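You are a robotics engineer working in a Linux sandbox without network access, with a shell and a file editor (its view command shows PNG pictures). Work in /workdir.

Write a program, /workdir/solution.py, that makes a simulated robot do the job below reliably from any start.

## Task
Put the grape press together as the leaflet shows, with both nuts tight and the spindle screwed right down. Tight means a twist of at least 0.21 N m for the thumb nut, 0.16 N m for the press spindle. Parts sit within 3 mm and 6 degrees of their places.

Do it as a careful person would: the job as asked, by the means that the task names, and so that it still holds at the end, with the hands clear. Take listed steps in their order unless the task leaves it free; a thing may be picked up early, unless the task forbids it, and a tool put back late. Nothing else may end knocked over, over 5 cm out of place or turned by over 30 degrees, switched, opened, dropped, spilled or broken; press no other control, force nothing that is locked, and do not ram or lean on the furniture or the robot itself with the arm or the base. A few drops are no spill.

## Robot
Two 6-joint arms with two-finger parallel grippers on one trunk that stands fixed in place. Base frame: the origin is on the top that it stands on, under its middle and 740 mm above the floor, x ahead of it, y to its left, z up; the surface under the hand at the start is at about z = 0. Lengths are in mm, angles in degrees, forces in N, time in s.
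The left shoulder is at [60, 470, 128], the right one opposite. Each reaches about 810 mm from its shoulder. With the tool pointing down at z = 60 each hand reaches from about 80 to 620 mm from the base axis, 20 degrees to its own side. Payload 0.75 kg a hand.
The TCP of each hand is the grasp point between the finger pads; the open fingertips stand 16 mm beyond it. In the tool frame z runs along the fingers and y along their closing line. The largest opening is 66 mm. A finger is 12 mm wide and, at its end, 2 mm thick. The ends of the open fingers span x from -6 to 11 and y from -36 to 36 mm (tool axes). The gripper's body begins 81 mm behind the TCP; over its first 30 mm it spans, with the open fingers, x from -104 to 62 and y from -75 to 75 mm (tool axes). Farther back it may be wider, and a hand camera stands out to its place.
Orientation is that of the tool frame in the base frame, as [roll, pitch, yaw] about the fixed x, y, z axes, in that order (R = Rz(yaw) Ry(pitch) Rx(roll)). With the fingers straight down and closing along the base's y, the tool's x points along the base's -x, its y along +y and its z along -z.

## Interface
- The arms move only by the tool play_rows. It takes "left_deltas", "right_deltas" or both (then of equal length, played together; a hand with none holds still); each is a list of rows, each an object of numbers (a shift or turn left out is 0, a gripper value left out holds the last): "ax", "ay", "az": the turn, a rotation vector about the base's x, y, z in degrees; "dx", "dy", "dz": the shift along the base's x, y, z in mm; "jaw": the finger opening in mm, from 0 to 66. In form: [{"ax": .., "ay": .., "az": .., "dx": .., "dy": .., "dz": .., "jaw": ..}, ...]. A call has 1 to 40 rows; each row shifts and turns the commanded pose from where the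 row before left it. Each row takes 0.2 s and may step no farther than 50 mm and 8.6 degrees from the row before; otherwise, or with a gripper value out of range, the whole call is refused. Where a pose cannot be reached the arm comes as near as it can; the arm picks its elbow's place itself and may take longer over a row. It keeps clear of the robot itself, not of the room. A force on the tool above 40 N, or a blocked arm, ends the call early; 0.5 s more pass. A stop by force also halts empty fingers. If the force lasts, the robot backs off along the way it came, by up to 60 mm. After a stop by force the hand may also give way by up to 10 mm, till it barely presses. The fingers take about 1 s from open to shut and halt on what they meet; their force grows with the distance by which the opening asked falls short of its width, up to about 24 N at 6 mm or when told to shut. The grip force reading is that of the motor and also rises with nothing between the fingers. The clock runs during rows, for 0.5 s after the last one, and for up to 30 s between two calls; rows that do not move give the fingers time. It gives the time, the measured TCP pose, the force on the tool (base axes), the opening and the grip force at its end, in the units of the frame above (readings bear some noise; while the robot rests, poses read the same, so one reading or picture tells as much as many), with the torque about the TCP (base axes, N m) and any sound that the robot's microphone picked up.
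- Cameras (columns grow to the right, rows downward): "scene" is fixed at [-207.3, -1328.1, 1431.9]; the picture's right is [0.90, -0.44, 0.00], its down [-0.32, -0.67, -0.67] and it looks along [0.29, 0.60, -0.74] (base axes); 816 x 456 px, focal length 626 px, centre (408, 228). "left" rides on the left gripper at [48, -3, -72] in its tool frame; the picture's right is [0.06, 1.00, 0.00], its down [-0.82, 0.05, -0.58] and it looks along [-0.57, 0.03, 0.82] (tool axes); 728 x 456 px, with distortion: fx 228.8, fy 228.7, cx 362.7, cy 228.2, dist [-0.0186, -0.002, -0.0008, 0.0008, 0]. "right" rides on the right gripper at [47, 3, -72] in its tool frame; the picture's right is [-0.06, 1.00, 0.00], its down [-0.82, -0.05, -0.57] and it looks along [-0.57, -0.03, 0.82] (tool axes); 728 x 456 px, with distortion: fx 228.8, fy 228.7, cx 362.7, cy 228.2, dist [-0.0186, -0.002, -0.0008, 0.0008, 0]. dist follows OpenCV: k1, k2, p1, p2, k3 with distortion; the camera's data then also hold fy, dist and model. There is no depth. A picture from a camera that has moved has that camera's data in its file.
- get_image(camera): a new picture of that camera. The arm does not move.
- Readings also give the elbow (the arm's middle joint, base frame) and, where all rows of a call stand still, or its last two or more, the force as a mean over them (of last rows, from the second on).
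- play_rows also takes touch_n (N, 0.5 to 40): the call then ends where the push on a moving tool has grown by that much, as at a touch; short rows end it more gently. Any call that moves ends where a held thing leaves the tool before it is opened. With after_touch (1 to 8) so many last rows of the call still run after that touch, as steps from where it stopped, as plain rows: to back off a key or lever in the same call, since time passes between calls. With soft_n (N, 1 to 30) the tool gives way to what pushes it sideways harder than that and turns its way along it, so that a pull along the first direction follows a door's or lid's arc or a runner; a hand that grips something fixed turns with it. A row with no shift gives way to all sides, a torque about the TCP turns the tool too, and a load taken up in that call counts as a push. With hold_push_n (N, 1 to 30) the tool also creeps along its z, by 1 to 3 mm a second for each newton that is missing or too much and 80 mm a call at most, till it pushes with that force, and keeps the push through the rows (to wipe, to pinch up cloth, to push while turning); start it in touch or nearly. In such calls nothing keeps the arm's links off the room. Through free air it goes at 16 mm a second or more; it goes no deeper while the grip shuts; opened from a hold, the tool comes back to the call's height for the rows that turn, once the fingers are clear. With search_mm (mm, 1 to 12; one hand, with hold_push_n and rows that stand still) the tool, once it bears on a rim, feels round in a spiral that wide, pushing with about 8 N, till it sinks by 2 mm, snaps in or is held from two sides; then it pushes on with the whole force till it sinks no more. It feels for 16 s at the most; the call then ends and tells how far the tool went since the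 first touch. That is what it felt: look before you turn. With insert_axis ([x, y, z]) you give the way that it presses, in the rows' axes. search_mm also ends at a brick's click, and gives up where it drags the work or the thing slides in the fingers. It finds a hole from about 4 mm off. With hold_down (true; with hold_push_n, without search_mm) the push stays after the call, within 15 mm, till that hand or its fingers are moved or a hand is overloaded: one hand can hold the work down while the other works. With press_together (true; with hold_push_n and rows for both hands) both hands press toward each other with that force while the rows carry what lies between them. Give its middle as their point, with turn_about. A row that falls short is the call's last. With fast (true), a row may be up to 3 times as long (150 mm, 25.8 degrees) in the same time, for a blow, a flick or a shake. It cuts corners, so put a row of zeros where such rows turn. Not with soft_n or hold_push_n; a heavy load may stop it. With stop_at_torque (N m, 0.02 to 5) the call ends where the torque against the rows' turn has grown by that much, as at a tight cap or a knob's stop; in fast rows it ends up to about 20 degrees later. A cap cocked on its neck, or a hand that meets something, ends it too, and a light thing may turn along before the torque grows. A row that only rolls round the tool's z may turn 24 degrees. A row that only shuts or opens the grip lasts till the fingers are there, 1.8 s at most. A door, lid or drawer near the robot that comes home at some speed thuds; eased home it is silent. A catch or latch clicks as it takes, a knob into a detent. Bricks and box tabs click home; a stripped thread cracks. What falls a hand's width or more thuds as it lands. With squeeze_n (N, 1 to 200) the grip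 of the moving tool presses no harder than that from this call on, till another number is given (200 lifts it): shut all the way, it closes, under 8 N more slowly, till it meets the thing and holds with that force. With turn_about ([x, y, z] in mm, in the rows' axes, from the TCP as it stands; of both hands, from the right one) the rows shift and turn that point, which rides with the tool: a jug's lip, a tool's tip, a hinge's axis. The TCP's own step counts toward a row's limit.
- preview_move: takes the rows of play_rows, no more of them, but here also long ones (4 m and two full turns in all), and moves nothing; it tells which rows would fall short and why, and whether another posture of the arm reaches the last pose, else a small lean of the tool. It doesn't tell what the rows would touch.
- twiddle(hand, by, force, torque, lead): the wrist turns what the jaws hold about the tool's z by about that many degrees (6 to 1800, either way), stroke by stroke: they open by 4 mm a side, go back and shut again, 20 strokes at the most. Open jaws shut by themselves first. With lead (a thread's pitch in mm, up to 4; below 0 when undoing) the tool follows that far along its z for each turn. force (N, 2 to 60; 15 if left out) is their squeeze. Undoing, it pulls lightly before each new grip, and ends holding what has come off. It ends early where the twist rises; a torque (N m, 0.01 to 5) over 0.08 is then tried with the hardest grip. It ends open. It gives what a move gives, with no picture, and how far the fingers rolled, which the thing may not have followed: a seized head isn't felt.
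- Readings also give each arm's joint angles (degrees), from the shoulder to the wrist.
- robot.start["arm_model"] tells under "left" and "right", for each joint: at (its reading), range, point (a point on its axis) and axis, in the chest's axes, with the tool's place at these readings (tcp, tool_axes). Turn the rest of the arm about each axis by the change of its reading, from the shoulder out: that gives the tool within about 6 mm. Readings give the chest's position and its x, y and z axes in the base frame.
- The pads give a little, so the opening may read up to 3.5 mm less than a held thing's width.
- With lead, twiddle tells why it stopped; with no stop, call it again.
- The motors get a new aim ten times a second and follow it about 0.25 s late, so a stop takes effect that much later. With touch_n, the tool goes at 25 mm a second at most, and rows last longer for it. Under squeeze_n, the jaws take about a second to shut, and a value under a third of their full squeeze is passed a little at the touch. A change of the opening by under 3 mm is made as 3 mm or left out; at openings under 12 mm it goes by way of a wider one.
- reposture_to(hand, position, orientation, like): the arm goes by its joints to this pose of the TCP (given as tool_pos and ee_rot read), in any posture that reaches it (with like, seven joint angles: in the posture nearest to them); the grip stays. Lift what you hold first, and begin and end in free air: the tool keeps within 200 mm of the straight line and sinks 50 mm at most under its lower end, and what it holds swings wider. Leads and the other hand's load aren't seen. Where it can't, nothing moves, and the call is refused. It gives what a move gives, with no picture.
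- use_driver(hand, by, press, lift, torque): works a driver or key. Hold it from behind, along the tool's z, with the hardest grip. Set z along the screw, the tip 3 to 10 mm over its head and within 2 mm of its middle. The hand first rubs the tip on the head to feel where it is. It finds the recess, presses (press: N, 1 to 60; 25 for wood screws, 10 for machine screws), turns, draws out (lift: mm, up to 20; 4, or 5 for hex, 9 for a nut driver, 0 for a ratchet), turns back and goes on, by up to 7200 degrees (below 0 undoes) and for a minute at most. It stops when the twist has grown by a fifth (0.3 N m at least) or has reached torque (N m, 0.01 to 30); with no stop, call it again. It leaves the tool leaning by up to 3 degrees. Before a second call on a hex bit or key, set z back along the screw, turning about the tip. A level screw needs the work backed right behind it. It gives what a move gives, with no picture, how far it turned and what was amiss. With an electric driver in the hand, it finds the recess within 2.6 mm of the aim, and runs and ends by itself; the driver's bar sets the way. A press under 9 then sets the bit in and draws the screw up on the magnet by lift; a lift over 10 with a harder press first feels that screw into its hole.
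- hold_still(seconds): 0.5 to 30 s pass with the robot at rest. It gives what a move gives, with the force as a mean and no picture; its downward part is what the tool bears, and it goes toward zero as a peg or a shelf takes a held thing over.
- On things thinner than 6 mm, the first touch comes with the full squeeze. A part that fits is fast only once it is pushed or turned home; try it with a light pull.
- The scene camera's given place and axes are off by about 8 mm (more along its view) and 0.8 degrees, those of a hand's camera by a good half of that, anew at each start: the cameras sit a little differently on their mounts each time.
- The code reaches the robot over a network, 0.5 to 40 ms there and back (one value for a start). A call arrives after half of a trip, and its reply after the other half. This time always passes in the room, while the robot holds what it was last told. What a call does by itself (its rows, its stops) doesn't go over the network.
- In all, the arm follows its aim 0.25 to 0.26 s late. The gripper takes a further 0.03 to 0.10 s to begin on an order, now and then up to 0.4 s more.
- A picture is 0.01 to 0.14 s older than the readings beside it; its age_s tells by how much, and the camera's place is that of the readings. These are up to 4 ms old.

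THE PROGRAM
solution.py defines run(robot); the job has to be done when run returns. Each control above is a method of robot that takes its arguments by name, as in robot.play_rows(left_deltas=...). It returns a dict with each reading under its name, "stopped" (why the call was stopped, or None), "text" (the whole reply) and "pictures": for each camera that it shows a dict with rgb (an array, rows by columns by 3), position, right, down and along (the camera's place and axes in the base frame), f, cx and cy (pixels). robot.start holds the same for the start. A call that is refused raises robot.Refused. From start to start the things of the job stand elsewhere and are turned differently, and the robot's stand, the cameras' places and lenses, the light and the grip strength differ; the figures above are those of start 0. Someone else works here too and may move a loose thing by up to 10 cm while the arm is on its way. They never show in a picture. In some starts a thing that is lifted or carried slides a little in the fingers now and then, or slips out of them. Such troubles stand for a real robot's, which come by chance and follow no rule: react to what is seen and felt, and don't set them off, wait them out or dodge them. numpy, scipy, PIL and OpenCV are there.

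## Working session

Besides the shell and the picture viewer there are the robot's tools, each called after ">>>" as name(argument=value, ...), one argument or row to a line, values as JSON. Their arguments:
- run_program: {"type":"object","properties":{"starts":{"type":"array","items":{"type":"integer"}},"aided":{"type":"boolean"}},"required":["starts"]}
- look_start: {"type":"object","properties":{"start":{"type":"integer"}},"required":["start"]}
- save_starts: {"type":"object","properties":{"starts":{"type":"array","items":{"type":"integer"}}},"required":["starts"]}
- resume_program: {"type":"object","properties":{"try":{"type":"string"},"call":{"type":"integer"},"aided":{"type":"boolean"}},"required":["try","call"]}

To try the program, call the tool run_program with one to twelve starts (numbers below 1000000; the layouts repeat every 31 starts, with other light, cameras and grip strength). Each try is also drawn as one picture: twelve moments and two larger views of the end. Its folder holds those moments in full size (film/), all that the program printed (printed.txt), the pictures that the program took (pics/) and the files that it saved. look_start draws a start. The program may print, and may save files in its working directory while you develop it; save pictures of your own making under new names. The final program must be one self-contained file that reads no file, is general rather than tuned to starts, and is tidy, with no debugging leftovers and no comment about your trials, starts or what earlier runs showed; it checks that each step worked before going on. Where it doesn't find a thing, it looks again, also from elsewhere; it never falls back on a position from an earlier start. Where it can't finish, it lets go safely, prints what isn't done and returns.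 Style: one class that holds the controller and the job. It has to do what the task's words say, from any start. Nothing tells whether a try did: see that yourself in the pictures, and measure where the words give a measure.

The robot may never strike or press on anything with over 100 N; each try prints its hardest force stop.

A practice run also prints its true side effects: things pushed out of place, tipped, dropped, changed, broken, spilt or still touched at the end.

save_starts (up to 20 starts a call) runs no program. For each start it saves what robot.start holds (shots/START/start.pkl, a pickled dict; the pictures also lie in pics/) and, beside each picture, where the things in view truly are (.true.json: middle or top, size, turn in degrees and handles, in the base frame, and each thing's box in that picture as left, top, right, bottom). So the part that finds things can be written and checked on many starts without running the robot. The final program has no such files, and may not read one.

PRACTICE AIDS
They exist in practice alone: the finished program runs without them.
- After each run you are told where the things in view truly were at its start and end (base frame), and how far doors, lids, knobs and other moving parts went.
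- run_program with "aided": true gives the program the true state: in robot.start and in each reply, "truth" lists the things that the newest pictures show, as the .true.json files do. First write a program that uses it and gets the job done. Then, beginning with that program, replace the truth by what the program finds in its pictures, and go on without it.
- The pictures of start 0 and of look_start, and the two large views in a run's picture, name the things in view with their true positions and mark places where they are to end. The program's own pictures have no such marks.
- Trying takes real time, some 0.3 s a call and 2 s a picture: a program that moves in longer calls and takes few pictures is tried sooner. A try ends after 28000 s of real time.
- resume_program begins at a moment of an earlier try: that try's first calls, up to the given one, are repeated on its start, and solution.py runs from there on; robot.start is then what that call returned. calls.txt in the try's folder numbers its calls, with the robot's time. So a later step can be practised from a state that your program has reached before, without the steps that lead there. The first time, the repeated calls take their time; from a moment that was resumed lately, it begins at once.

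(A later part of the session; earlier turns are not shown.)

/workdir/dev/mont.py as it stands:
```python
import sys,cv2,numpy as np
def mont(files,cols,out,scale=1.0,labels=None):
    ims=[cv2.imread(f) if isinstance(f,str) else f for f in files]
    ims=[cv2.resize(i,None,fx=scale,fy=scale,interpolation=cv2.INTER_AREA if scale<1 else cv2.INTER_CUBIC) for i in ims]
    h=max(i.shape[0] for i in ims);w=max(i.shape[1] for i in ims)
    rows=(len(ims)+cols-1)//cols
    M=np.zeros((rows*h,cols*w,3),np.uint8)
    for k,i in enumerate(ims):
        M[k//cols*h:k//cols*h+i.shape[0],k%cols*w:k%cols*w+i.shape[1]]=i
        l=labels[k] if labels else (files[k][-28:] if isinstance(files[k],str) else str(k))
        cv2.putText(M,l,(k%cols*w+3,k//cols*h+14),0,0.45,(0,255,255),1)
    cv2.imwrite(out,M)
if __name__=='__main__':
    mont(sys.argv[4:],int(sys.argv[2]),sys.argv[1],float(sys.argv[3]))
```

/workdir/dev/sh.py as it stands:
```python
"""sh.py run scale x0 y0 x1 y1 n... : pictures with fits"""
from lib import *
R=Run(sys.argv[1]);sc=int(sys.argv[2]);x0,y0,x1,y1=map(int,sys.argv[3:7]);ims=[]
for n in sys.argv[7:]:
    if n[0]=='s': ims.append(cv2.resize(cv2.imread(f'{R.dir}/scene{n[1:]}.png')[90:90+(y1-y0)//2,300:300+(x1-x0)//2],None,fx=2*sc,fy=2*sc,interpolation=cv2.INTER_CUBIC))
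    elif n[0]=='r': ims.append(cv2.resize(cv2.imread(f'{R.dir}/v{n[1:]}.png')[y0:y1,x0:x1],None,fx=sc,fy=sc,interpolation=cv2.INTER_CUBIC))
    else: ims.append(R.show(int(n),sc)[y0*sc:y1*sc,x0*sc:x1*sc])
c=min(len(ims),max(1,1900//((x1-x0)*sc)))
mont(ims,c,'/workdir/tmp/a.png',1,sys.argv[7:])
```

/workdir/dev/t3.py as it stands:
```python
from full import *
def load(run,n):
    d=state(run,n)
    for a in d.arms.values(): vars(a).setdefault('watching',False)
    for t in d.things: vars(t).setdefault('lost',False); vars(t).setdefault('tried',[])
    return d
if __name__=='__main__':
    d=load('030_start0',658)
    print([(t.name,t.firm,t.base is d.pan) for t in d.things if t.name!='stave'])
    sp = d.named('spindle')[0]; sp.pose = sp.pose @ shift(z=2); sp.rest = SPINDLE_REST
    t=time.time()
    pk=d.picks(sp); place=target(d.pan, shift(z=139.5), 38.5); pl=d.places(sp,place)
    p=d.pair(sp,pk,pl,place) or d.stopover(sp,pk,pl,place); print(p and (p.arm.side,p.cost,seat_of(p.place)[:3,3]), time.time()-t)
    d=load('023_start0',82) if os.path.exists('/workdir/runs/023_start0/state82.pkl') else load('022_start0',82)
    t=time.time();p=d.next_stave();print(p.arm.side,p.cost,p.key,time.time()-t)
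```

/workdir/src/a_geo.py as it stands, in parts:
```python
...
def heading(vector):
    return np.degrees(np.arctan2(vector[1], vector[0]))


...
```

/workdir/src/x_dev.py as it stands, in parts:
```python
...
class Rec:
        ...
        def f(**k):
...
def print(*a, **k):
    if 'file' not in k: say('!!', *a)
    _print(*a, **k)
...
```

```bash
cd /workdir/dev; ./lg 043_start8 "." 170 | tail -120 | head -90
```

```text
752 stance right 18
761   gauge [115.   -0.  176.9] change [ 0.8 -0.9  0.9 -0. ]
766   wind -30>31 True twist 0.18 tips [115.1   0.7 178.6] F [-1.7, -0.5, -0.5] T [-0.63, -0.01, 0.07] g 27.4
768   wind -30>32 True twist 0.13 tips [116.   -1.2 182.2] F [5, 4, 3.3] T [-0.52, -0.05, 0.03] g 27.5
771   wind -29>32 True twist 0.14 tips [115.    0.5 181.2] F [2.4, 4.1, 5.4] T [-0.57, 0.04, 0.06] g 27.5
775   wind -29>32 True twist 0.17 tips [116.4  -2.1 180.3] F [-8.5, -11.6, -7.8] T [-0.09, -0.39, 0.05] g 27.4
777   wind -29>31 True twist 0.15 tips [116.5  -2.4 182.3] F [-0.3, -2.2, 0] T [-0.26, -0.26, 0.04] g 27.5
779   wind -29>32 True twist 0.14 tips [116.7  -2.5 180.9] F [-3.7, -6.2, -6.3] T [-0.01, -0.42, 0.02] g 27.5
782   wind -30>32 True twist 0.15 tips [115.5  -0.3 182.2] F [4.1, 5.4, 2.8] T [-0.53, 0.03, 0.07] g 27.5
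784   gauge [115.  -0. 176.] change [-0.4 -0.4  0.6  0.7]
785   wind -29>32 True twist 0.13 tips [116.   -0.5 181.8] F [2.9, 4.1, 1.8] T [-0.51, -0.05, 0.03] g 27.5
788   wind -30>32 True twist 0.13 tips [115.1   1.7 179.8] F [-2.9, -3.4, 0.1] T [-0.36, -0.05, 0.06] g 27.4
790   wind -29>31 True twist 0.17 tips [115.1   1.7 179.4] F [-6, -8.1, -4.9] T [-0.12, -0.37, 0.06] g 27.4
792   wind -30>32 True twist 0.11 tips [115.    1.9 179.3] F [-2, -1.8, 0.3] T [-0.42, -0.07, 0.02] g 27.4
794   wind -29>32 True twist 0.12 tips [115.    0.9 183.2] F [-6.5, -7.5, -1.7] T [-0.17, -0.28, 0.02] g 27.5
796   wind -29>32 True twist 0.14 tips [114.6   1.5 183.3] F [-8.4, -9.3, -3.2] T [-0.07, -0.36, 0.03] g 27.5
799   wind -30>32 True twist 0.15 tips [115.8  -0.5 180.7] F [-0.6, -2.1, 0] T [-0.45, -0.03, 0.07] g 27.5
801   gauge [115.   -0.  174.8] change [ 0.1  0.4  0.3 -0.1]
803   wind -30>32 True twist 0.13 tips [115.3   0.1 181.8] F [-6.5, -7.3, -0.2] T [-0.06, -0.31, 0.04] g 27.5
807   wind -30>32 True twist 0.13 tips [116.8  -2.8 181.1] F [4.6, 4.4, 4.7] T [-0.45, -0.08, 0.03] g 27.5
809   wind -29>32 True twist 0.16 tips [116.9  -2.5 179. ] F [0.1, 0.3, -0.7] T [-0.35, -0.22, 0.04] g 27.5
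811   wind -30>31 True twist 0.14 tips [117.   -2.3 180.5] F [-2.9, -4, -1.7] T [-0.27, -0.16, 0.05] g 27.5
814   wind -29>32 True twist 0.14 tips [116.   -0.3 178.7] F [-4.2, -6, -2.6] T [-0.05, -0.28, 0.06] g 27.5
817   wind -30>32 True twist 0.16 tips [114.4   2.9 175.5] F [-1.4, 0.8, 0.4] T [-0.47, -0.13, 0.05] g 27.4
820   wind -30>31 True twist 0.17 tips [116.   -1.7 181.6] F [2.1, 2.5, 2.6] T [-0.45, -0.12, 0.06] g 27.5
822   gauge [115.   -0.  173.6] change [ 0.2 -0.1  0.3  0.2]
823   wind -29>32 True twist 0.10 tips [115.9   0.5 176.4] F [-10.2, -12.2, -6.5] T [-0.04, -0.29, 0.02] g 27.4
827   wind -30>32 True twist 0.17 tips [115.4   1.  178.2] F [-6.3, -8.4, -1.7] T [-0.14, -0.29, 0.08] g 27.4
829   wind -30>32 True twist 0.13 tips [114.9   1.6 178. ] F [4.4, 5.9, 9.8] T [-0.43, 0.03, 0.07] g 27.4
831   wind -30>32 True twist 0.13 tips [115.1   1.7 178.1] F [5.5, 8.1, 10.6] T [-0.56, 0.04, 0.05] g 27.4
833   wind -29>32 True twist 0.15 tips [114.9   2.4 176.2] F [-4.9, -4.4, 0.1] T [-0.43, -0.17, 0.04] g 27.4
836   wind -30>31 True twist 0.20 tips [116.5  -0.9 175.6] F [8.4, 10.6, 9.8] T [-0.79, -0.06, 0.05] g 27.4
838   wind -29>32 True twist 0.16 tips [116.6  -0.8 175.3] F [-3.1, -5.3, -0.1] T [-0.26, -0.17, 0.07] g 27.4
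840   gauge [115.   -0.  172.6] change [ 0.2 -0.2  0.5  1.5]
842   wind -30>31 True twist 0.15 tips [116.4  -1.4 176.3] F [-4.2, -5.8, -0.1] T [-0.32, -0.29, 0.02] g 27.5
844   wind -29>32 True twist 0.15 tips [117.   -3.2 178.3] F [7.8, 7.7, 5.4] T [-0.37, -0.06, 0.07] g 27.5
846   wind -30>32 True twist 0.16 tips [116.4  -2.3 179. ] F [-0.2, -1.3, -0.7] T [-0.2, -0.3, 0.05] g 27.5
848   wind -29>32 True twist 0.17 tips [116.2  -1.1 176.7] F [0.4, -0.5, -0.4] T [-0.55, -0.12, 0.04] g 27.5
850   wind -30>32 True twist 0.12 tips [116.4  -2.4 178.9] F [-8.4, -11.2, -1.8] T [-0.13, -0.35, 0] g 27.5
852   wind -30>31 True twist 0.18 tips [116.8  -3.1 179.2] F [-1.2, -2.2, -0.3] T [-0.26, -0.37, 0.03] g 27.5
854   wind -29>32 True twist 0.10 tips [116.8  -3.1 178.5] F [5.6, 4, 5.4] T [-0.43, -0.11, -0.01] g 27.5
856   gauge [115.   -0.  171.7] change [-0.3  0.1  0.6  0.9]
857   wind -29>32 True twist 0.17 tips [117.1  -2.1 175.6] F [2.1, 2.1, 2.3] T [-0.37, -0.09, 0.08] g 27.5
859   wind -30>32 True twist 0.15 tips [116.8  -2.4 177.8] F [-5.4, -8.8, -0.8] T [-0.06, -0.3, 0.06] g 27.5
861   wind -29>32 True twist 0.16 tips [116.9  -2.8 179.2] F [2.9, 2.4, 2.8] T [-0.41, -0.19, 0.04] g 27.5
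863   wind -30>32 True twist 0.16 tips [117.1  -2.5 175.9] F [0.7, -1.5, 0.5] T [-0.39, -0.13, 0.06] g 27.5
867   wind -29>31 True twist 0.14 tips [117.6  -5.  179. ] F [-5.2, -8.9, 0] T [-0.25, -0.2, 0.04] g 27.5
870   wind -30>32 True twist 0.21 tips [117.3  -2.5 175.5] F [7.5, 9.2, 9] T [-0.62, -0.02, 0.1] g 27.5
872   wind -29>31 True twist 0.16 tips [116.7  -2.  177.6] F [-2.3, -4.4, 0.6] T [-0.18, -0.33, 0.04] g 27.5
874   gauge [115.   -0.  170.6] change [-0.   0.3  0.4  1.1]
875   wind -30>32 True twist 0.19 tips [115.7  -0.3 176.8] F [-5.2, -7.8, -0.3] T [-0.41, -0.11, 0.09] g 27.5
877   wind -30>31 True twist 0.17 tips [116.7  -2.6 176.5] F [-1.2, -1.8, -0.3] T [-0.14, -0.4, 0.04] g 27.5
879   wind -30>32 True twist 0.18 tips [116.4  -1.3 175.5] F [5.5, 8.4, 4.4] T [-0.56, -0.06, 0.07] g 27.5
881   wind -30>32 True twist 0.16 tips [116.2  -1.1 176.3] F [1.2, 2.1, 2.1] T [-0.52, 0.01, 0.07] g 27.5
884   wind -29>32 True twist 0.19 tips [115.5   0.4 175.2] F [8, 9.7, 10.4] T [-0.72, -0.09, 0.04] g 27.5
886 play_rows stopped in row 9 (right hand): the torque grew by the amount asked; the commanded pose is  | stopped in row 9 (right hand): the torque grew by the amount as
886   wind -30>10 False twist -0.18 tips [114.4   0.2 174.5] F [-5.6, -7.3, -0.6] T [0.15, -0.21, -0.22] g 27.0
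889   gauge [115.   -0.  169.8] change [ 0.2 -0.2  0.4  1.5]
890   wind -10>-7 True twist -0.03 tips [114.4   0.2 180.1] F [5.1, 5.9, 3.2] T [0.19, -0.06, -0.01] g 28.5
891   wind -7>-3 True twist -0.02 tips [114.    0.7 180. ] F [-1.8, -2.5, 0] T [0.17, -0.11, -0.02] g 27.8
892   wind -3>0 True twist 0.06 tips [114.    0.7 179.9] F [0.2, -1.9, 0] T [0.18, -0.02, 0.09] g 27.4
893   wind 0>4 True twist 0.05 tips [114.    0.7 180.1] F [-8.2, -9.9, -6.8] T [0.15, -0.17, 0.03] g 27.0
894   wind 4>6 True twist 0.17 tips [114.    0.6 180.8] F [-7.9, -9.2, -6] T [0.1, -0.14, 0.16] g 26.9
895   wind 6>10 True twist 0.27 tips [114.2   0.5 181. ] F [-3.3, -3.4, -1.5] T [-0.22, 0.06, 0.26] g 26.9
896   wind 10>13 True twist 0.37 tips [114.3   0.4 181.2] F [3.8, 4.4, 0.3] T [-0.34, 0.08, 0.35] g 27.0
899   gauge [115.   -0.  169.7] change [-0.1 -0.2  0.   0.4]
904   wind -10>-7 True twist 0.15 tips [116.5  -1.2 177.7] F [5.1, 5.4, 0.6] T [-0.09, 0.11, 0.17] g 29.1
905   wind -7>-4 True twist 0.10 tips [116.5  -1.2 177.8] F [6, 8.2, 0.9] T [-0.16, 0.1, 0.11] g 28.6
906   wind -4>1 True twist -0.10 tips [115.5  -0.1 177.4] F [-3.9, -4.6, -1.5] T [0.12, -0.21, -0.14] g 28.0
907   wind 1>4 True twist -0.04 tips [115.2   0.1 177.8] F [-10.9, -14.3, -7.4] T [0.13, -0.08, -0.04] g 27.4
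908   wind 4>7 True twist 0.02 tips [115.3   0.  178.1] F [-9.6, -13.5, -8.4] T [0.07, -0.03, 0.03] g 27.0
909   wind 7>10 True twist 0.21 tips [115.6  -0.4 178.3] F [-3.5, -4.4, -1.6] T [-0.23, 0.06, 0.2] g 27.0
910   wind 10>13 True twist 0.38 tips [115.6  -0.6 178.9] F [-12.3, -15.5, -9.9] T [0.14, -0.31, 0.34] g 27.0
== thumb nut call 913 t=1567 cpu=275
914 pick thumb nut left at [128.2 221.7  -1.5] w 30 tilt 21 cost 4.5 to [250. -70.   0.]
915 reposture_to  | 
927   gap 27.0
929   sight True grip change [-0.1 -0.3  1.5  0.2  0.  -0.1] on base  tilt 0.7
      truth {'thumb nut', [250, -71, 22], 'yaw': 22, 'tilt': 1, [15, 30]}
931   height -0.7 of 0 off [-0.8 -5.2] F [1.2, -2.9, 8.1] gap 27.0
934 pick thumb nut right at [250. -70.   0.] w 30 tilt 0 cost 0.9 to [ 408.7 -232.4  174.8]
955   gap 28.6
957   sight False grip change [-1.   0.2 -0.3 -0.3 -0.4 -0. ] on base [-115.5   -1.9  211.2   -0.3   -0.7   -0.1] tilt 0.9
      truth {'thumb nut', [412, -232, 218], 'yaw': -54, 'tilt': 0, [210, 225]}
960   sight False grip change [-0.9  0.3 -0.3 -0.4 -0.2 -0. ] on base [-114.9   -3.5  210.3   -0.2   -0.6   -0.2] tilt 0.7
      truth {'thumb nut', [414, -232, 216], 'yaw': -54, 'tilt': 0, [209, 223]}
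!! Setback: the pan is not where it was.
960 RECOVER
== trouble call 960 t=1652 cpu=296
965   sight True grip change [-1.3  0.2  0.2 -0.1 -1.  -0. ] on base  tilt 0.8
```

```bash
cd /workdir/dev; cat full.py lib.py; ls ../runs/043_start8 | grep -v "^v" | tr '\n' ' '; ./lg 043_start8 "960 RECOVER" 200 | head -40; python sh.py 043_start8 1 0 0 728 456 r957 r960; ls ../runs/043_start8 | grep "^v9[5-9]\|^v10" | tr '\n' ' '
```

```text
import sys,pickle,glob,time,io,os
os.chdir('/workdir/tmp')
src=''.join(open(f).read() for f in sorted(glob.glob('/workdir/src/[a-j]_*.py')))
exec(compile(src,'src','exec'))
_lib=open('/workdir/dev/lib.py').read(); sys.path.insert(0,'/workdir/dev'); exec(_lib[_lib.index('from mont'):])
SHAPES={k:v for k,v in globals().items() if isinstance(v,Record) and hasattr(v,'solids')}
class Up(pickle.Unpickler):
    def persistent_load(s,k): return SHAPES[k]
def state(run,n):
    d=Assembler.__new__(Assembler); vars(d).update(Up(open(glob.glob(f'/workdir/runs/{run}*/state{n}.pkl')[0],'rb')).load()); return d
import sys,pickle,glob,time
src=''.join(open(f).read() for f in sorted(glob.glob('/workdir/src/[a-d]_*.py')))
exec(compile(src,'src','exec'))
from mont import mont
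np.set_printoptions(linewidth=200,suppress=True,precision=2)
def reading(r,h):
    T=frame(r[h+'_tool_pos']);T[:3,:3]=Rotation.from_euler('xyz',r[h+'_ee_rot'],degrees=True).as_matrix();return T
def campose(p):
    T=frame(p['position']);T[:3,:3]=Rotation.from_matrix(np.c_[p['right'],p['down'],p['along']]).as_matrix();return T
def shots(f):
    L=pickle.load(open(f,'rb'));S=[];last=None
    for e in L:
        n,k,r=e[:3]
        if n=='get_image':
            h=k['camera']
            if h=='scene' or last is None: S.append(None);continue
            p=r['pictures'][h];T=reading(last,h)
            S.append(Record(side=h,pic=p,q=solve(h,T),gap=last[h+'_finger_gap'],mount=inverse(T)@campose(p),truth=r.get('truth',[])))
        elif 'left_tool_pos' in r: last=r
    return S
def view(s,cal,mount=None):
    T=true_links(s.side,s.q,cal)[2]
    return make_view(s.pic,T@(s.mount if mount is None else mount)@frame(cal[15:18],cal[18:]),T,s.gap)
def draw(v,items,sc=1,col=(0,255,0)):
    im=cv2.resize(np.clip(v.image[...,::-1],0,255).astype(np.uint8),None,fx=sc,fy=sc,interpolation=cv2.INTER_CUBIC)
    c,_=cv2.findContours(v.free.astype(np.uint8),cv2.RETR_LIST,cv2.CHAIN_APPROX_SIMPLE);cv2.drawContours(im,[(x*sc).astype(int) for x in c],-1,(255,128,0))
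    for sh,T in items:
        E=visible_edges(sh,carry(inverse(T),v.eye))
        for u in project(v,carry(T,E[:,:3])): cv2.circle(im,tuple(int(x) for x in (u*sc+(sc-1)/2)*16),10,col,-1,cv2.LINE_AA,4)
    return im
def ground(v,u,z):
    p=cv2.undistortPoints(np.array([[u]],float),np.array([[v.focal[0],0,v.centre[0]],[0,v.focal[1],v.centre[1]],[0,0,1]]),np.array(v.lens,float))[0,0]
    d=v.pose[:3,:3]@[*p,1];return v.eye+d*(z-v.eye[2])/d[2]
class Run:
    def __init__(s,name):
        s.dir=glob.glob(f'/workdir/runs/{name}*')[0]; s.meta,s.fits=pickle.load(open(s.dir+'/meta.pkl','rb'))
    def view(s,n):
        m=s.meta[n]; p=dict(m['pic'],rgb=cv2.imread(f'{s.dir}/v{n}.png')[...,::-1]); v=make_view(p,m['camera'],m['tool'],m['gap']); v.tool=m['tool']; v.grip=m['grip']; v.n=n; return v
    def show(s,n,sc=1,only=None):
        v=s.view(n); items=[(globals()[f[2]] if f[1] is None else shape([],[f[1]]),f[4]) for f in s.fits if f[0]==n and (only is None or f[2]==only)]
        return draw(v,items,sc)
calls.txt film film.png joints.pkl log.txt meta.pkl pics printed.txt scene1006.png scene1013.png scene914.png scene961.png scene978.png scene985.png scene992.png scene999.png solution.py state1005.pkl state1012.pkl state1019.pkl state116.pkl state144.pkl state171.pkl state208.pkl state247.pkl state279.pkl state308.pkl state335.pkl state368.pkl state398.pkl state438.pkl state461.pkl state514.pkl state543.pkl state578.pkl state637.pkl state752.pkl state81.pkl state913.pkl state960.pkl state977.pkl state984.pkl state991.pkl state998.pkl trace.txt 960 RECOVER
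== trouble call 960 t=1652 cpu=296
965   sight True grip change [-1.3  0.2  0.2 -0.1 -1.  -0. ] on base  tilt 0.8
      truth {'thumb nut', [472, -389, 28], 'yaw': -142, 'tilt': 1, [21, 36]}
      truth {'thumb nut', [418, -2, 175], 'yaw': 110, 'tilt': 0, [168, 182]}
967   height -2.1 of 0 off [ 0.1 -1.3] F [-3.7, -0.6, 4.7] gap 28.6
!! Setback: the pan was not seen again.
977 RECOVER
== trouble call 977 t=1702 cpu=324
!! Setback: the pan was not seen again.
984 RECOVER
== trouble call 984 t=1730 cpu=350
!! Setback: the pan was not seen again.
991 RECOVER
== trouble call 991 t=1759 cpu=377
!! Setback: the pan was not seen again.
998 RECOVER
== trouble call 998 t=1789 cpu=403
!! Setback: the pan was not seen again.
1005 RECOVER
== trouble call 1005 t=1817 cpu=428
!! Setback: the pan was not seen again.
1012 RECOVER
== trouble call 1012 t=1842 cpu=449
!! Setback: the pan was not seen again.
Traceback (most recent call last):
RuntimeError: a step was tried too often

!! FAILED 1019 RuntimeError('a step was tried too often')
== end call 1019 t=1868 cpu=472
v10.png v100.png v1001.png v1003.png v1005.png v1008.png v1010.png v1012.png v1015.png v1017.png v1019.png v107.png v957.png v959.png v960.png v965.png v973.png v975.png v977.png v98.png v980.png v982.png v984.png v987.png v989.png v991.png v994.png v996.png v998.png 
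```

```bash
cd /workdir/dev; python sh.py 043_start8 1 50 0 680 456 r957 r959 r960 r973 r975 r977; grep -n "^    fit 9[5-7][0-9] " ../runs/043_start8/log.txt | cut -c1-150 | head -60; grep "grape press pan" ../runs/043_start8/log.txt | tail -3; cat ../src/s1.py
```

```text
1061:    fit 957 NUT 0.75/0.59 d [ 1.  -0.5  0.3 -0.1 -0.5  0. ] at [ 410.3 -232.8  210.1]
1062:    fit 957 group 0.17/0.48 d [-3.2  2.3 -0.3 -0.1 -0.5  1.1] at [ 411.3 -120.9   -0.3]
1063:    fit 957 STUD 0.35/0.78 d [ 4.2  2.9  0.2 -0.   0.  -0.1] at [ 416.5 -122.1   -1.2]
1064:    fit 957 group 0.25/0.43 d [ 4.4 -9.9  1.2  0.4  0.1  1.1] at [ 423.7 -113.7    1.2]
1065:    fit 957 STUD 0.35/0.78 d [ 4.2  2.9  0.2 -0.   0.  -0.1] at [ 416.5 -122.1   -1.2]
1069:    fit 959 NUT 0.72/0.59 d [ 0.9 -0.5  0.3  0.1 -0.4  0. ] at [ 412.  -232.4  209.1]
1070:    fit 959 group 0.16/0.48 d [-3.4  2.  -0.6 -0.2 -0.4  1.5] at [ 411.6 -121.    -0.6]
1071:    fit 959 STUD 0.34/0.79 d [ 4.1  3.2  0.2  0.  -0.1  0.1] at [ 416.8 -122.    -1.1]
1072:    fit 959 group 0.22/0.43 d [ 4.8 -9.5  0.7  0.3  0.1  1.9] at [ 423.4 -113.3    0.7]
1073:    fit 959 STUD 0.34/0.79 d [ 4.1  3.2  0.2  0.  -0.1  0.1] at [ 416.8 -122.    -1.1]
1074:    fit 960 group 0.22/0.44 d [-4.2 -4.   8.2 -0.   0.8 -0.9] at [ 417.6 -122.     8.2]
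1075:    fit 960 STUD 0.24/1.00 d [-0.5 -0.1 -0.4 -0.  -0.   0.2] at [ 413.7 -117.2   -1.8]
1082:    fit 965 NUT 0.74/0.59 d [ 1.1 -0.9 -0.2 -0.6 -0.7  0. ] at [ 470.  -390.    19.1]
1088:    fit 973 group 0.18/0.96 d [-7.6  1.1 -1.1 -0.1 -0.3 -0.2] at [ 412.4 -125.3   -1.1]
1089:    fit 973 group 0.18/0.97 d [ 0.   3.3 -0.2 -0.1  0.   1.5] at [ 410.4 -117.1   -0.2]
1090:    fit 973 group 0.18/0.97 d [-8.2  0.4 -1.8 -0.3 -0.4  0.1] at [ 414.2 -126.    -1.8]
1091:    fit 973 group 0.18/0.96 d [-2.3  5.2  1.1  0.3  0.2  1.6] at [ 408.  -118.5    1.1]
1092:    fit 973 group 0.20/0.96 d [ 0.2  5.3  1.6  0.4 -0.1  1.7] at [ 408.5 -118.8    1.6]
1093:    fit 975 group 0.20/0.96 d [ 1.2  2.4 -3.   0.1 -0.  -0.4] at [ 411.4 -116.4   -3. ]
1094:    fit 975 group 0.19/0.97 d [-1.3  1.4 -1.4 -0.  -0.1  0.3] at [ 412.1 -118.8   -1.4]
1095:    fit 975 group 0.20/0.95 d [-1.5  2.2 -1.1  0.2  0.   0.1] at [ 411.7 -119.4   -1.1]
1096:    fit 975 group 0.17/0.98 d [-2.   1.5 -1.8  0.1 -0.   1.4] at [ 411.7 -119.2   -1.8]
1097:    fit 975 group 0.20/0.97 d [1.1 5.4 1.3 0.3 0.  1.1] at [ 408.2 -117.9    1.3]
1098:    fit 977 group 0.21/0.96 d [-0.2  5.6 -0.6  0.4  0.2 -1.3] at [ 408.1 -117.7   -0.6]
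1099:    fit 977 group 0.19/0.98 d [-0.9  1.4 -1.  -0.   0.4  0.2] at [ 412.2 -118.3   -1. ]
1100:    fit 977 group 0.19/0.95 d [ 1.1  4.8  0.1 -0.   0.1 -0.6] at [ 408.9 -117.2    0.1]
1101:    fit 977 group 0.17/0.95 d [-1.7  4.4  0.3  0.2 -0.   0.3] at [ 409.  -118.1    0.3]
1102:    fit 977 group 0.19/0.95 d [-0.8  1.1 -0.2  0.4 -0.3  0.7] at [ 412.8 -118.7   -0.2]
      truth {'name': 'grape press pan', 'centre': [442.0, -115.0, 94.0], 'yaw': 96.0, 'tilt': 0, 'foot_top_z': [0.0, 188.0]}
      truth {'name': 'grape press pan', 'centre': [442.0, -115.0, 94.0], 'yaw': 96.0, 'tilt': 0, 'foot_top_z': [0.0, 188.0]}
      truth {'name': 'grape press pan', 'centre': [442.0, -115.0, 94.0], 'yaw': 96.0, 'tilt': 0, 'foot_top_z': [0.0, 188.0]}
MOST_TRIES = 7
def script(d):
    if not STATE: d.prepare(); d.mark('stock')
    CUR.n = 1
    d.assemble(d.steps())
    for a in sorted(d.arms.values(), key=lambda arm: arm.parked): d.stand_down(a)
    d.scene('pan', 'stave', 'hoop', 'plate', 'bar', 'drain')
```

View /workdir/tmp/a.png

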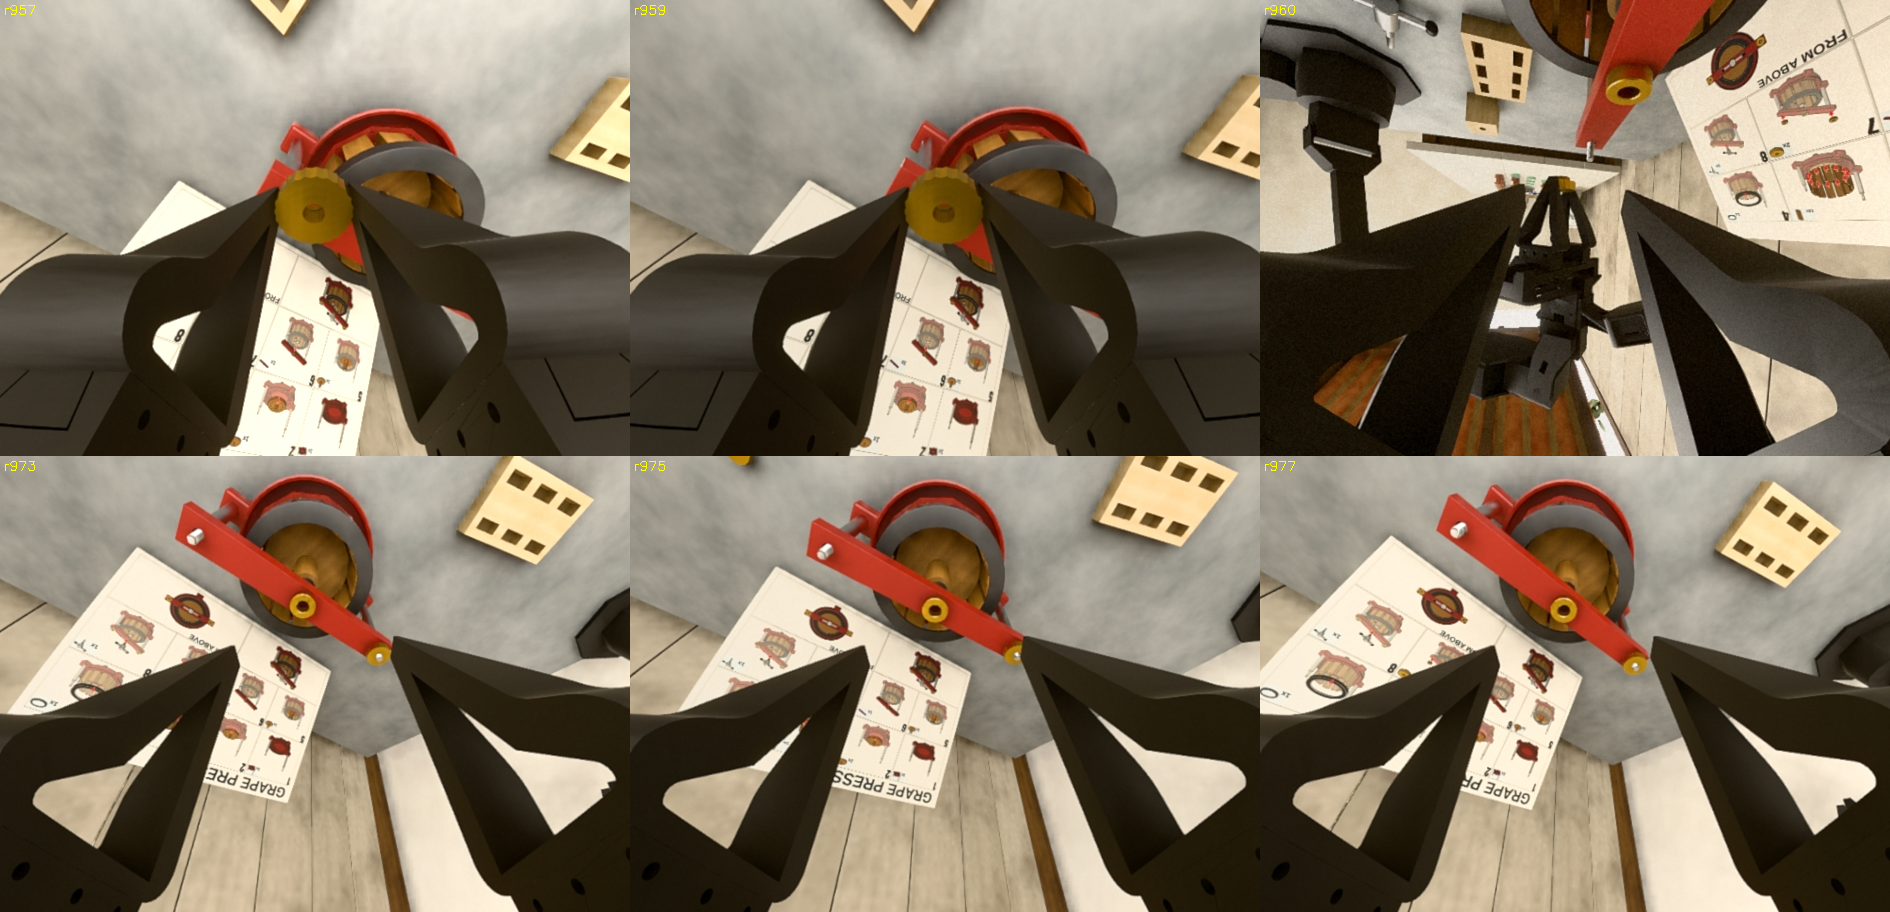

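```bash
cd /workdir/dev; cat > t30.py <<'EOF'
from t3 import *
R=Run(sys.argv[1]); a,b=int(sys.argv[2]),int(sys.argv[3])
for n,m in R.meta.items():
    if a<=n<=b:
        t=[o for o in m['truth'] or [] if 'pan' in o['name']]
        fs=[f for f in R.fits if f[0]==n and f[2] in('group','STUD')]
        print(n,m['side'][0],t and (t[0]['centre'][:2],t[0]['yaw']),' | '.join(f"{f[2][0]} {f[5]:.2f} {f[4][0,3]:.0f},{f[4][1,3]:.0f},{heading(f[4][:,0]):.1f}" for f in fs[:4]))
EOF
python t30.py 043_start8 600 960; ./lg 043_start8 "== beam" 150 | head -90 | grep -v "truth\|line_up"
```

```text
600 r ([434.0, -126.0], 88.0) g 0.93 329,52,60.0
607 r ([434.0, -126.0], 88.0) 
617 r ([434.0, -126.0], 88.0) g 0.39 421,-126,87.4 | g 0.39 421,-126,87.3
619 r ([434.0, -126.0], 88.0) g 0.39 421,-126,87.2 | g 0.39 421,-126,87.3
620 l ([434.0, -126.0], 88.0) g 0.62 419,-124,87.8
622 r ([434.0, -126.0], 88.0) g 0.41 420,-126,87.2 | g 0.41 420,-126,87.2
623 l ([434.0, -126.0], 88.0) g 0.50 420,-126,87.6
628 r ([434.0, -126.0], 88.0) 
637 r ([434.0, -126.0], 88.0) g 0.54 422,-126,87.0
640 l ([434.0, -126.0], 88.0) g 0.84 121,346,0.2
644 l ([434.0, -126.0], 88.0) 
652 l ([434.0, -126.0], 88.0) g 0.53 421,-126,87.7 | S 0.52 421,-126,87.7
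655 l ([438.0, -120.0], 92.0) g 0.26 422,-126,87.4 | S 0.40 418,-122,88.0 | g 0.37 425,-122,91.7 | S 0.40 418,-122,88.0
663 l ([438.0, -120.0], 92.0) g 0.31 422,-125,88.0 | S 0.42 418,-122,87.8 | g 0.40 426,-122,89.7 | S 0.42 418,-122,87.8
671 l ([438.0, -120.0], 92.0) g 0.27 422,-126,88.5 | S 0.48 418,-122,88.0 | g 0.38 425,-121,91.0 | S 0.48 418,-122,88.0
672 r ([438.0, -120.0], 92.0) g 0.31 420,-121,89.0 | S 0.56 421,-122,88.0
679 l ([438.0, -120.0], 92.0) g 0.29 420,-125,88.6 | S 0.49 417,-122,87.8 | g 0.38 424,-122,91.7 | S 0.49 417,-122,87.8
680 r ([438.0, -120.0], 92.0) g 0.35 420,-123,90.1 | S 0.63 422,-123,88.2
694 l ([438.0, -120.0], 92.0) g 0.22 417,-124,88.1 | S 0.58 416,-122,87.6
695 r ([438.0, -120.0], 92.0) g 0.30 419,-121,89.1 | S 0.63 421,-121,88.1
702 l ([438.0, -120.0], 92.0) g 0.24 415,-121,87.7 | S 0.56 417,-122,87.8
703 r ([438.0, -120.0], 92.0) g 0.36 420,-125,92.6 | S 0.63 420,-122,88.2
712 l ([442.0, -115.0], 96.0) g 0.22 417,-122,87.6 | S 0.56 413,-118,88.0
713 r ([442.0, -115.0], 96.0) g 0.29 424,-118,88.2 | S 0.47 417,-119,88.3
722 l ([442.0, -115.0], 96.0) g 0.21 412,-118,88.0 | S 0.52 413,-118,88.0 | g 0.23 418,-112,91.5 | S 0.52 413,-118,88.0
723 r ([442.0, -115.0], 96.0) g 0.30 425,-117,88.5 | S 0.47 417,-119,88.3
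734 l ([442.0, -115.0], 96.0) g 0.21 412,-118,87.8 | S 0.59 413,-118,88.1
735 r ([442.0, -115.0], 96.0) g 0.28 423,-117,91.5 | S 0.49 417,-120,88.4
744 l ([442.0, -115.0], 96.0) 
752 l ([442.0, -115.0], 96.0) g 0.27 412,-116,88.3
755 r ([442.0, -115.0], 96.0) g 0.42 412,-118,88.0
761 r ([442.0, -115.0], 96.0) g 0.21 413,-117,88.0
784 r ([442.0, -115.0], 96.0) g 0.19 412,-118,88.3
801 r ([442.0, -115.0], 96.0) g 0.18 413,-118,88.7
822 r ([442.0, -115.0], 96.0) g 0.17 413,-118,88.5
840 r ([442.0, -115.0], 96.0) g 0.21 412,-118,88.4
856 r ([442.0, -115.0], 96.0) g 0.23 412,-119,88.6
874 r ([442.0, -115.0], 96.0) g 0.20 413,-118,88.7
889 r ([442.0, -115.0], 96.0) g 0.25 413,-117,88.5
899 r ([442.0, -115.0], 96.0) g 0.26 413,-118,88.8
918 l ([442.0, -115.0], 96.0) g 0.81 128,222,0.6
922 l ([442.0, -115.0], 96.0) 
929 l ([442.0, -115.0], 96.0) 
937 r ([442.0, -115.0], 96.0) g 0.29 258,-64,-0.0
940 r ([442.0, -115.0], 96.0) 
942 r ([442.0, -115.0], 96.0) 
944 r ([442.0, -115.0], 96.0) 
946 r ([442.0, -115.0], 96.0) 
949 r ([442.0, -115.0], 96.0) 
957 r ([442.0, -115.0], 96.0) g 0.17 411,-121,89.2 | S 0.35 416,-122,-92.0 | g 0.25 424,-114,89.2 | S 0.35 416,-122,-92.0
959 r ([442.0, -115.0], 96.0) g 0.16 412,-121,89.6 | S 0.34 417,-122,-91.8 | g 0.22 423,-113,90.0 | S 0.34 417,-122,-91.8
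960 l ([442.0, -115.0], 96.0) g 0.22 418,-122,87.1 | S 0.24 414,-117,-91.8
== beam call 637 t=989 cpu=204
637 pick thumb nut left at [121.2 346.1   0.2] w 30 tilt 24 cost 3.4 to [426.2 -10.8 175.3]
650   gap 28.2
652   sight True grip change [ 0.8 -0.3 -0.2  0.   0.2  0. ] on base [114.8  -5.7 207.1  -0.5   0.1  -0.2] tilt 0.6
655   sight False grip change [ 1.1 -0.1  1.5 -0.1  1.6 -0. ] on base [141.7   7.4 201.4   0.2   0.6   0.2] tilt 0.6
659   height 13.0 of 12.0 off [ 1.1 -1.6] F [4.2, -4.7, 15] gap 26.9
660   height 12.7 of 12.0 off [ 1.5 -2.1] F [-11.3, 12.9, 4] gap 26.9
663   sight False grip change [ 1.4 -0.2  1.   0.   0.9 -0. ] on base [141.7   7.4 201.    0.5  -1.3   0.3] tilt 1.4
666   height 13.3 of 12.0 off [-0.1 -0.3] F [-10.6, 13.8, 3.2] gap 26.9
667   height 13.3 of 12.0 off [ 0.9 -1.8] F [-5, 6.8, 8.5] gap 26.9
672   sight True grip change [ 1.5 -0.2  0.8  0.1  1.3  0. ] on base [139.7   2.1 208.   -0.1   0.1  -0. ] tilt 0.5
675   height 14.9 of 12.0 off [-0.2 -1. ] F [-8.9, 12.5, 5.9] gap 26.9
676   height 14.8 of 12.0 off [ 0.5 -2. ] F [-8.8, 12.9, 9.2] gap 26.9
680   sight True grip change [ 1.8 -0.2  0.5  0.   0.2 -0. ] on base [141.2   7.2 206.    0.6  -1.    0.1] tilt 0.9
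690   height 14.9 of 12.0 off [ 2.  -2.7] F [-2.3, 3.1, 8.1] gap 26.9
691   height 14.7 of 12.0 off [ 2.3 -3. ] F [-11.4, 13, 4.9] gap 26.9
695   sight True grip change [ 1.8 -0.2  0.6 -0.  -0.3 -0. ] on base [139.7   4.9 205.5  -0.1  -0.5   0.6] tilt 0.6
698   height 13.6 of 12.0 off [-0.4 -0.9] F [-3.2, 5.5, 5.3] gap 26.9
699   height 13.6 of 12.0 off [-0.3 -1.2] F [-5, 7.2, 7] gap 26.9
703   sight True grip change [ 2.  -0.2  0.2 -0.  -0.1 -0. ] on base [141.8   4.9 207.8  -0.1   0.1  -0.1] tilt 0.5
708   height 13.4 of 12.0 off [ 0.9 -0.2] F [-1.2, 3, 11.4] gap 26.9
709   height 13.1 of 12.0 off [ 0.7 -0. ] F [-9.5, 14.2, 7.1] gap 26.9
713   sight True grip change [ 1.9 -0.2  0.4 -0.   0.3 -0. ] on base [140.1   2.6 208.3  -0.2   0.   -0.1] tilt 0.6
718   height 14.2 of 12.0 off [ 1.5 -2.3] F [-6.3, 7.9, 5.1] gap 26.9
719   height 13.9 of 12.0 off [ 2.5 -3.1] F [-9, 12.8, 6] gap 26.9
723   sight False grip change [ 1.9 -0.2  0.4  0.   0.1 -0. ] on base [143.4   8.  207.    0.   -0.5   0. ] tilt 0.5
730   height 13.8 of 12.0 off [-1.5 -1.4] F [-11.3, 12.2, 0.2] gap 26.9
731   height 13.8 of 12.0 off [-1.  -2.7] F [-7.2, 9.3, 4.7] gap 26.9
735   sight True grip change [ 1.9 -0.2  0.4  0.   0.   0. ] on base [140.7   6.6 210.1  -0.3   0.1  -0.1] tilt 0.8
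743   height 3.8 of 12.0 off [0.2 0.7] F [-5.9, 7.9, 0] gap 26.9
743   height 3.8 of 12.0 off [0.2 0.7] F [-5.9, 7.9, 0] gap 26.9
744   sight True grip change [ 2.  -0.2  0.4 -0.   0.4 -0. ] on base  tilt 0.3
744   threaded True [ 0.6 -0.3  3.9]
745   height 1.3 of 12.0 off [0.1 0.5] F [10.9, -11.2, 5.3] gap 26.9
== thumb nut call 752 t=1182 cpu=262
== on thumb nut call 752 t=1182 cpu=262
752 stance right 18
761   gauge [115.   -0.  176.9] change [ 0.8 -0.9  0.9 -0. ]
766   wind -30>31 True twist 0.18 tips [115.1   0.7 178.6] F [-1.7, -0.5, -0.5] T [-0.63, -0.01, 0.07] g 27.4
768   wind -30>32 True twist 0.13 tips [116.   -1.2 182.2] F [5, 4, 3.3] T [-0.52, -0.05, 0.03] g 27.5
771   wind -29>32 True twist 0.14 tips [115.    0.5 181.2] F [2.4, 4.1, 5.4] T [-0.57, 0.04, 0.06] g 27.5
775   wind -29>32 True twist 0.17 tips [116.4  -2.1 180.3] F [-8.5, -11.6, -7.8] T [-0.09, -0.39, 0.05] g 27.4
777   wind -29>31 True twist 0.15 tips [116.5  -2.4 182.3] F [-0.3, -2.2, 0] T [-0.26, -0.26, 0.04] g 27.5
779   wind -29>32 True twist 0.14 tips [116.7  -2.5 180.9] F [-3.7, -6.2, -6.3] T [-0.01, -0.42, 0.02] g 27.5
782   wind -30>32 True twist 0.15 tips [115.5  -0.3 182.2] F [4.1, 5.4, 2.8] T [-0.53, 0.03, 0.07] g 27.5
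784   gauge [115.  -0. 176.] change [-0.4 -0.4  0.6  0.7]
785   wind -29>32 True twist 0.13 tips [116.   -0.5 181.8] F [2.9, 4.1, 1.8] T [-0.51, -0.05, 0.03] g 27.5
788   wind -30>32 True twist 0.13 tips [115.1   1.7 179.8] F [-2.9, -3.4, 0.1] T [-0.36, -0.05, 0.06] g 27.4
790   wind -29>31 True twist 0.17 tips [115.1   1.7 179.4] F [-6, -8.1, -4.9] T [-0.12, -0.37, 0.06] g 27.4
792   wind -30>32 True twist 0.11 tips [115.    1.9 179.3] F [-2, -1.8, 0.3] T [-0.42, -0.07, 0.02] g 27.4
794   wind -29>32 True twist 0.12 tips [115.    0.9 183.2] F [-6.5, -7.5, -1.7] T [-0.17, -0.28, 0.02] g 27.5
796   wind -29>32 True twist 0.14 tips [114.6   1.5 183.3] F [-8.4, -9.3, -3.2] T [-0.07, -0.36, 0.03] g 27.5
799   wind -30>32 True twist 0.15 tips [115.8  -0.5 180.7] F [-0.6, -2.1, 0] T [-0.45, -0.03, 0.07] g 27.5
801   gauge [115.   -0.  174.8] change [ 0.1  0.4  0.3 -0.1]
803   wind -30>32 True twist 0.13 tips [115.3   0.1 181.8] F [-6.5, -7.3, -0.2] T [-0.06, -0.31, 0.04] g 27.5
807   wind -30>32 True twist 0.13 tips [116.8  -2.8 181.1] F [4.6, 4.4, 4.7] T [-0.45, -0.08, 0.03] g 27.5
809   wind -29>32 True twist 0.16 tips [116.9  -2.5 179. ] F [0.1, 0.3, -0.7] T [-0.35, -0.22, 0.04] g 27.5
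811   wind -30>31 True twist 0.14 tips [117.   -2.3 180.5] F [-2.9, -4, -1.7] T [-0.27, -0.16, 0.05] g 27.5
814   wind -29>32 True twist 0.14 tips [116.   -0.3 178.7] F [-4.2, -6, -2.6] T [-0.05, -0.28, 0.06] g 27.5
817   wind -30>32 True twist 0.16 tips [114.4   2.9 175.5] F [-1.4, 0.8, 0.4] T [-0.47, -0.13, 0.05] g 27.4
820   wind -30>31 True twist 0.17 tips [116.   -1.7 181.6] F [2.1, 2.5, 2.6] T [-0.45, -0.12, 0.06] g 27.5
822   gauge [115.   -0.  173.6] change [ 0.2 -0.1  0.3  0.2]
823   wind -29>32 True twist 0.10 tips [115.9   0.5 176.4] F [-10.2, -12.2, -6.5] T [-0.04, -0.29, 0.02] g 27.4
827   wind -30>32 True twist 0.17 tips [115.4   1.  178.2] F [-6.3, -8.4, -1.7] T [-0.14, -0.29, 0.08] g 27.4
829   wind -30>32 True twist 0.13 tips [114.9   1.6 178. ] F [4.4, 5.9, 9.8] T [-0.43, 0.03, 0.07] g 27.4
831   wind -30>32 True twist 0.13 tips [115.1   1.7 178.1] F [5.5, 8.1, 10.6] T [-0.56, 0.04, 0.05] g 27.4
833   wind -29>32 True twist 0.15 tips [114.9   2.4 176.2] F [-4.9, -4.4, 0.1] T [-0.43, -0.17, 0.04] g 27.4
836   wind -30>31 True twist 0.20 tips [116.5  -0.9 175.6] F [8.4, 10.6, 9.8] T [-0.79, -0.06, 0.05] g 27.4
838   wind -29>32 True twist 0.16 tips [116.6  -0.8 175.3] F [-3.1, -5.3, -0.1] T [-0.26, -0.17, 0.07] g 27.4
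840   gauge [115.   -0.  172.6] change [ 0.2 -0.2  0.5  1.5]
842   wind -30>31 True twist 0.15 tips [116.4  -1.4 176.3] F [-4.2, -5.8, -0.1] T [-0.32, -0.29, 0.02] g 27.5
844   wind -29>32 True twist 0.15 tips [117.   -3.2 178.3] F [7.8, 7.7, 5.4] T [-0.37, -0.06, 0.07] g 27.5
846   wind -30>32 True twist 0.16 tips [116.4  -2.3 179. ] F [-0.2, -1.3, -0.7] T [-0.2, -0.3, 0.05] g 27.5
848   wind -29>32 True twist 0.17 tips [116.2  -1.1 176.7] F [0.4, -0.5, -0.4] T [-0.55, -0.12, 0.04] g 27.5
850   wind -30>32 True twist 0.12 tips [116.4  -2.4 178.9] F [-8.4, -11.2, -1.8] T [-0.13, -0.35, 0] g 27.5
852   wind -30>31 True twist 0.18 tips [116.8  -3.1 179.2] F [-1.2, -2.2, -0.3] T [-0.26, -0.37, 0.03] g 27.5
854   wind -29>32 True twist 0.10 tips [116.8  -3.1 178.5] F [5.6, 4, 5.4] T [-0.43, -0.11, -0.01] g 27.5
856   gauge [115.   -0.  171.7] change [-0.3  0.1  0.6  0.9]
857   wind -29>32 True twist 0.17 tips [117.1  -2.1 175.6] F [2.1, 2.1, 2.3] T [-0.37, -0.09, 0.08] g 27.5
859   wind -30>32 True twist 0.15 tips [116.8  -2.4 177.8] F [-5.4, -8.8, -0.8] T [-0.06, -0.3, 0.06] g 27.5
861   wind -29>32 True twist 0.16 tips [116.9  -2.8 179.2] F [2.9, 2.4, 2.8] T [-0.41, -0.19, 0.04] g 27.5
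```

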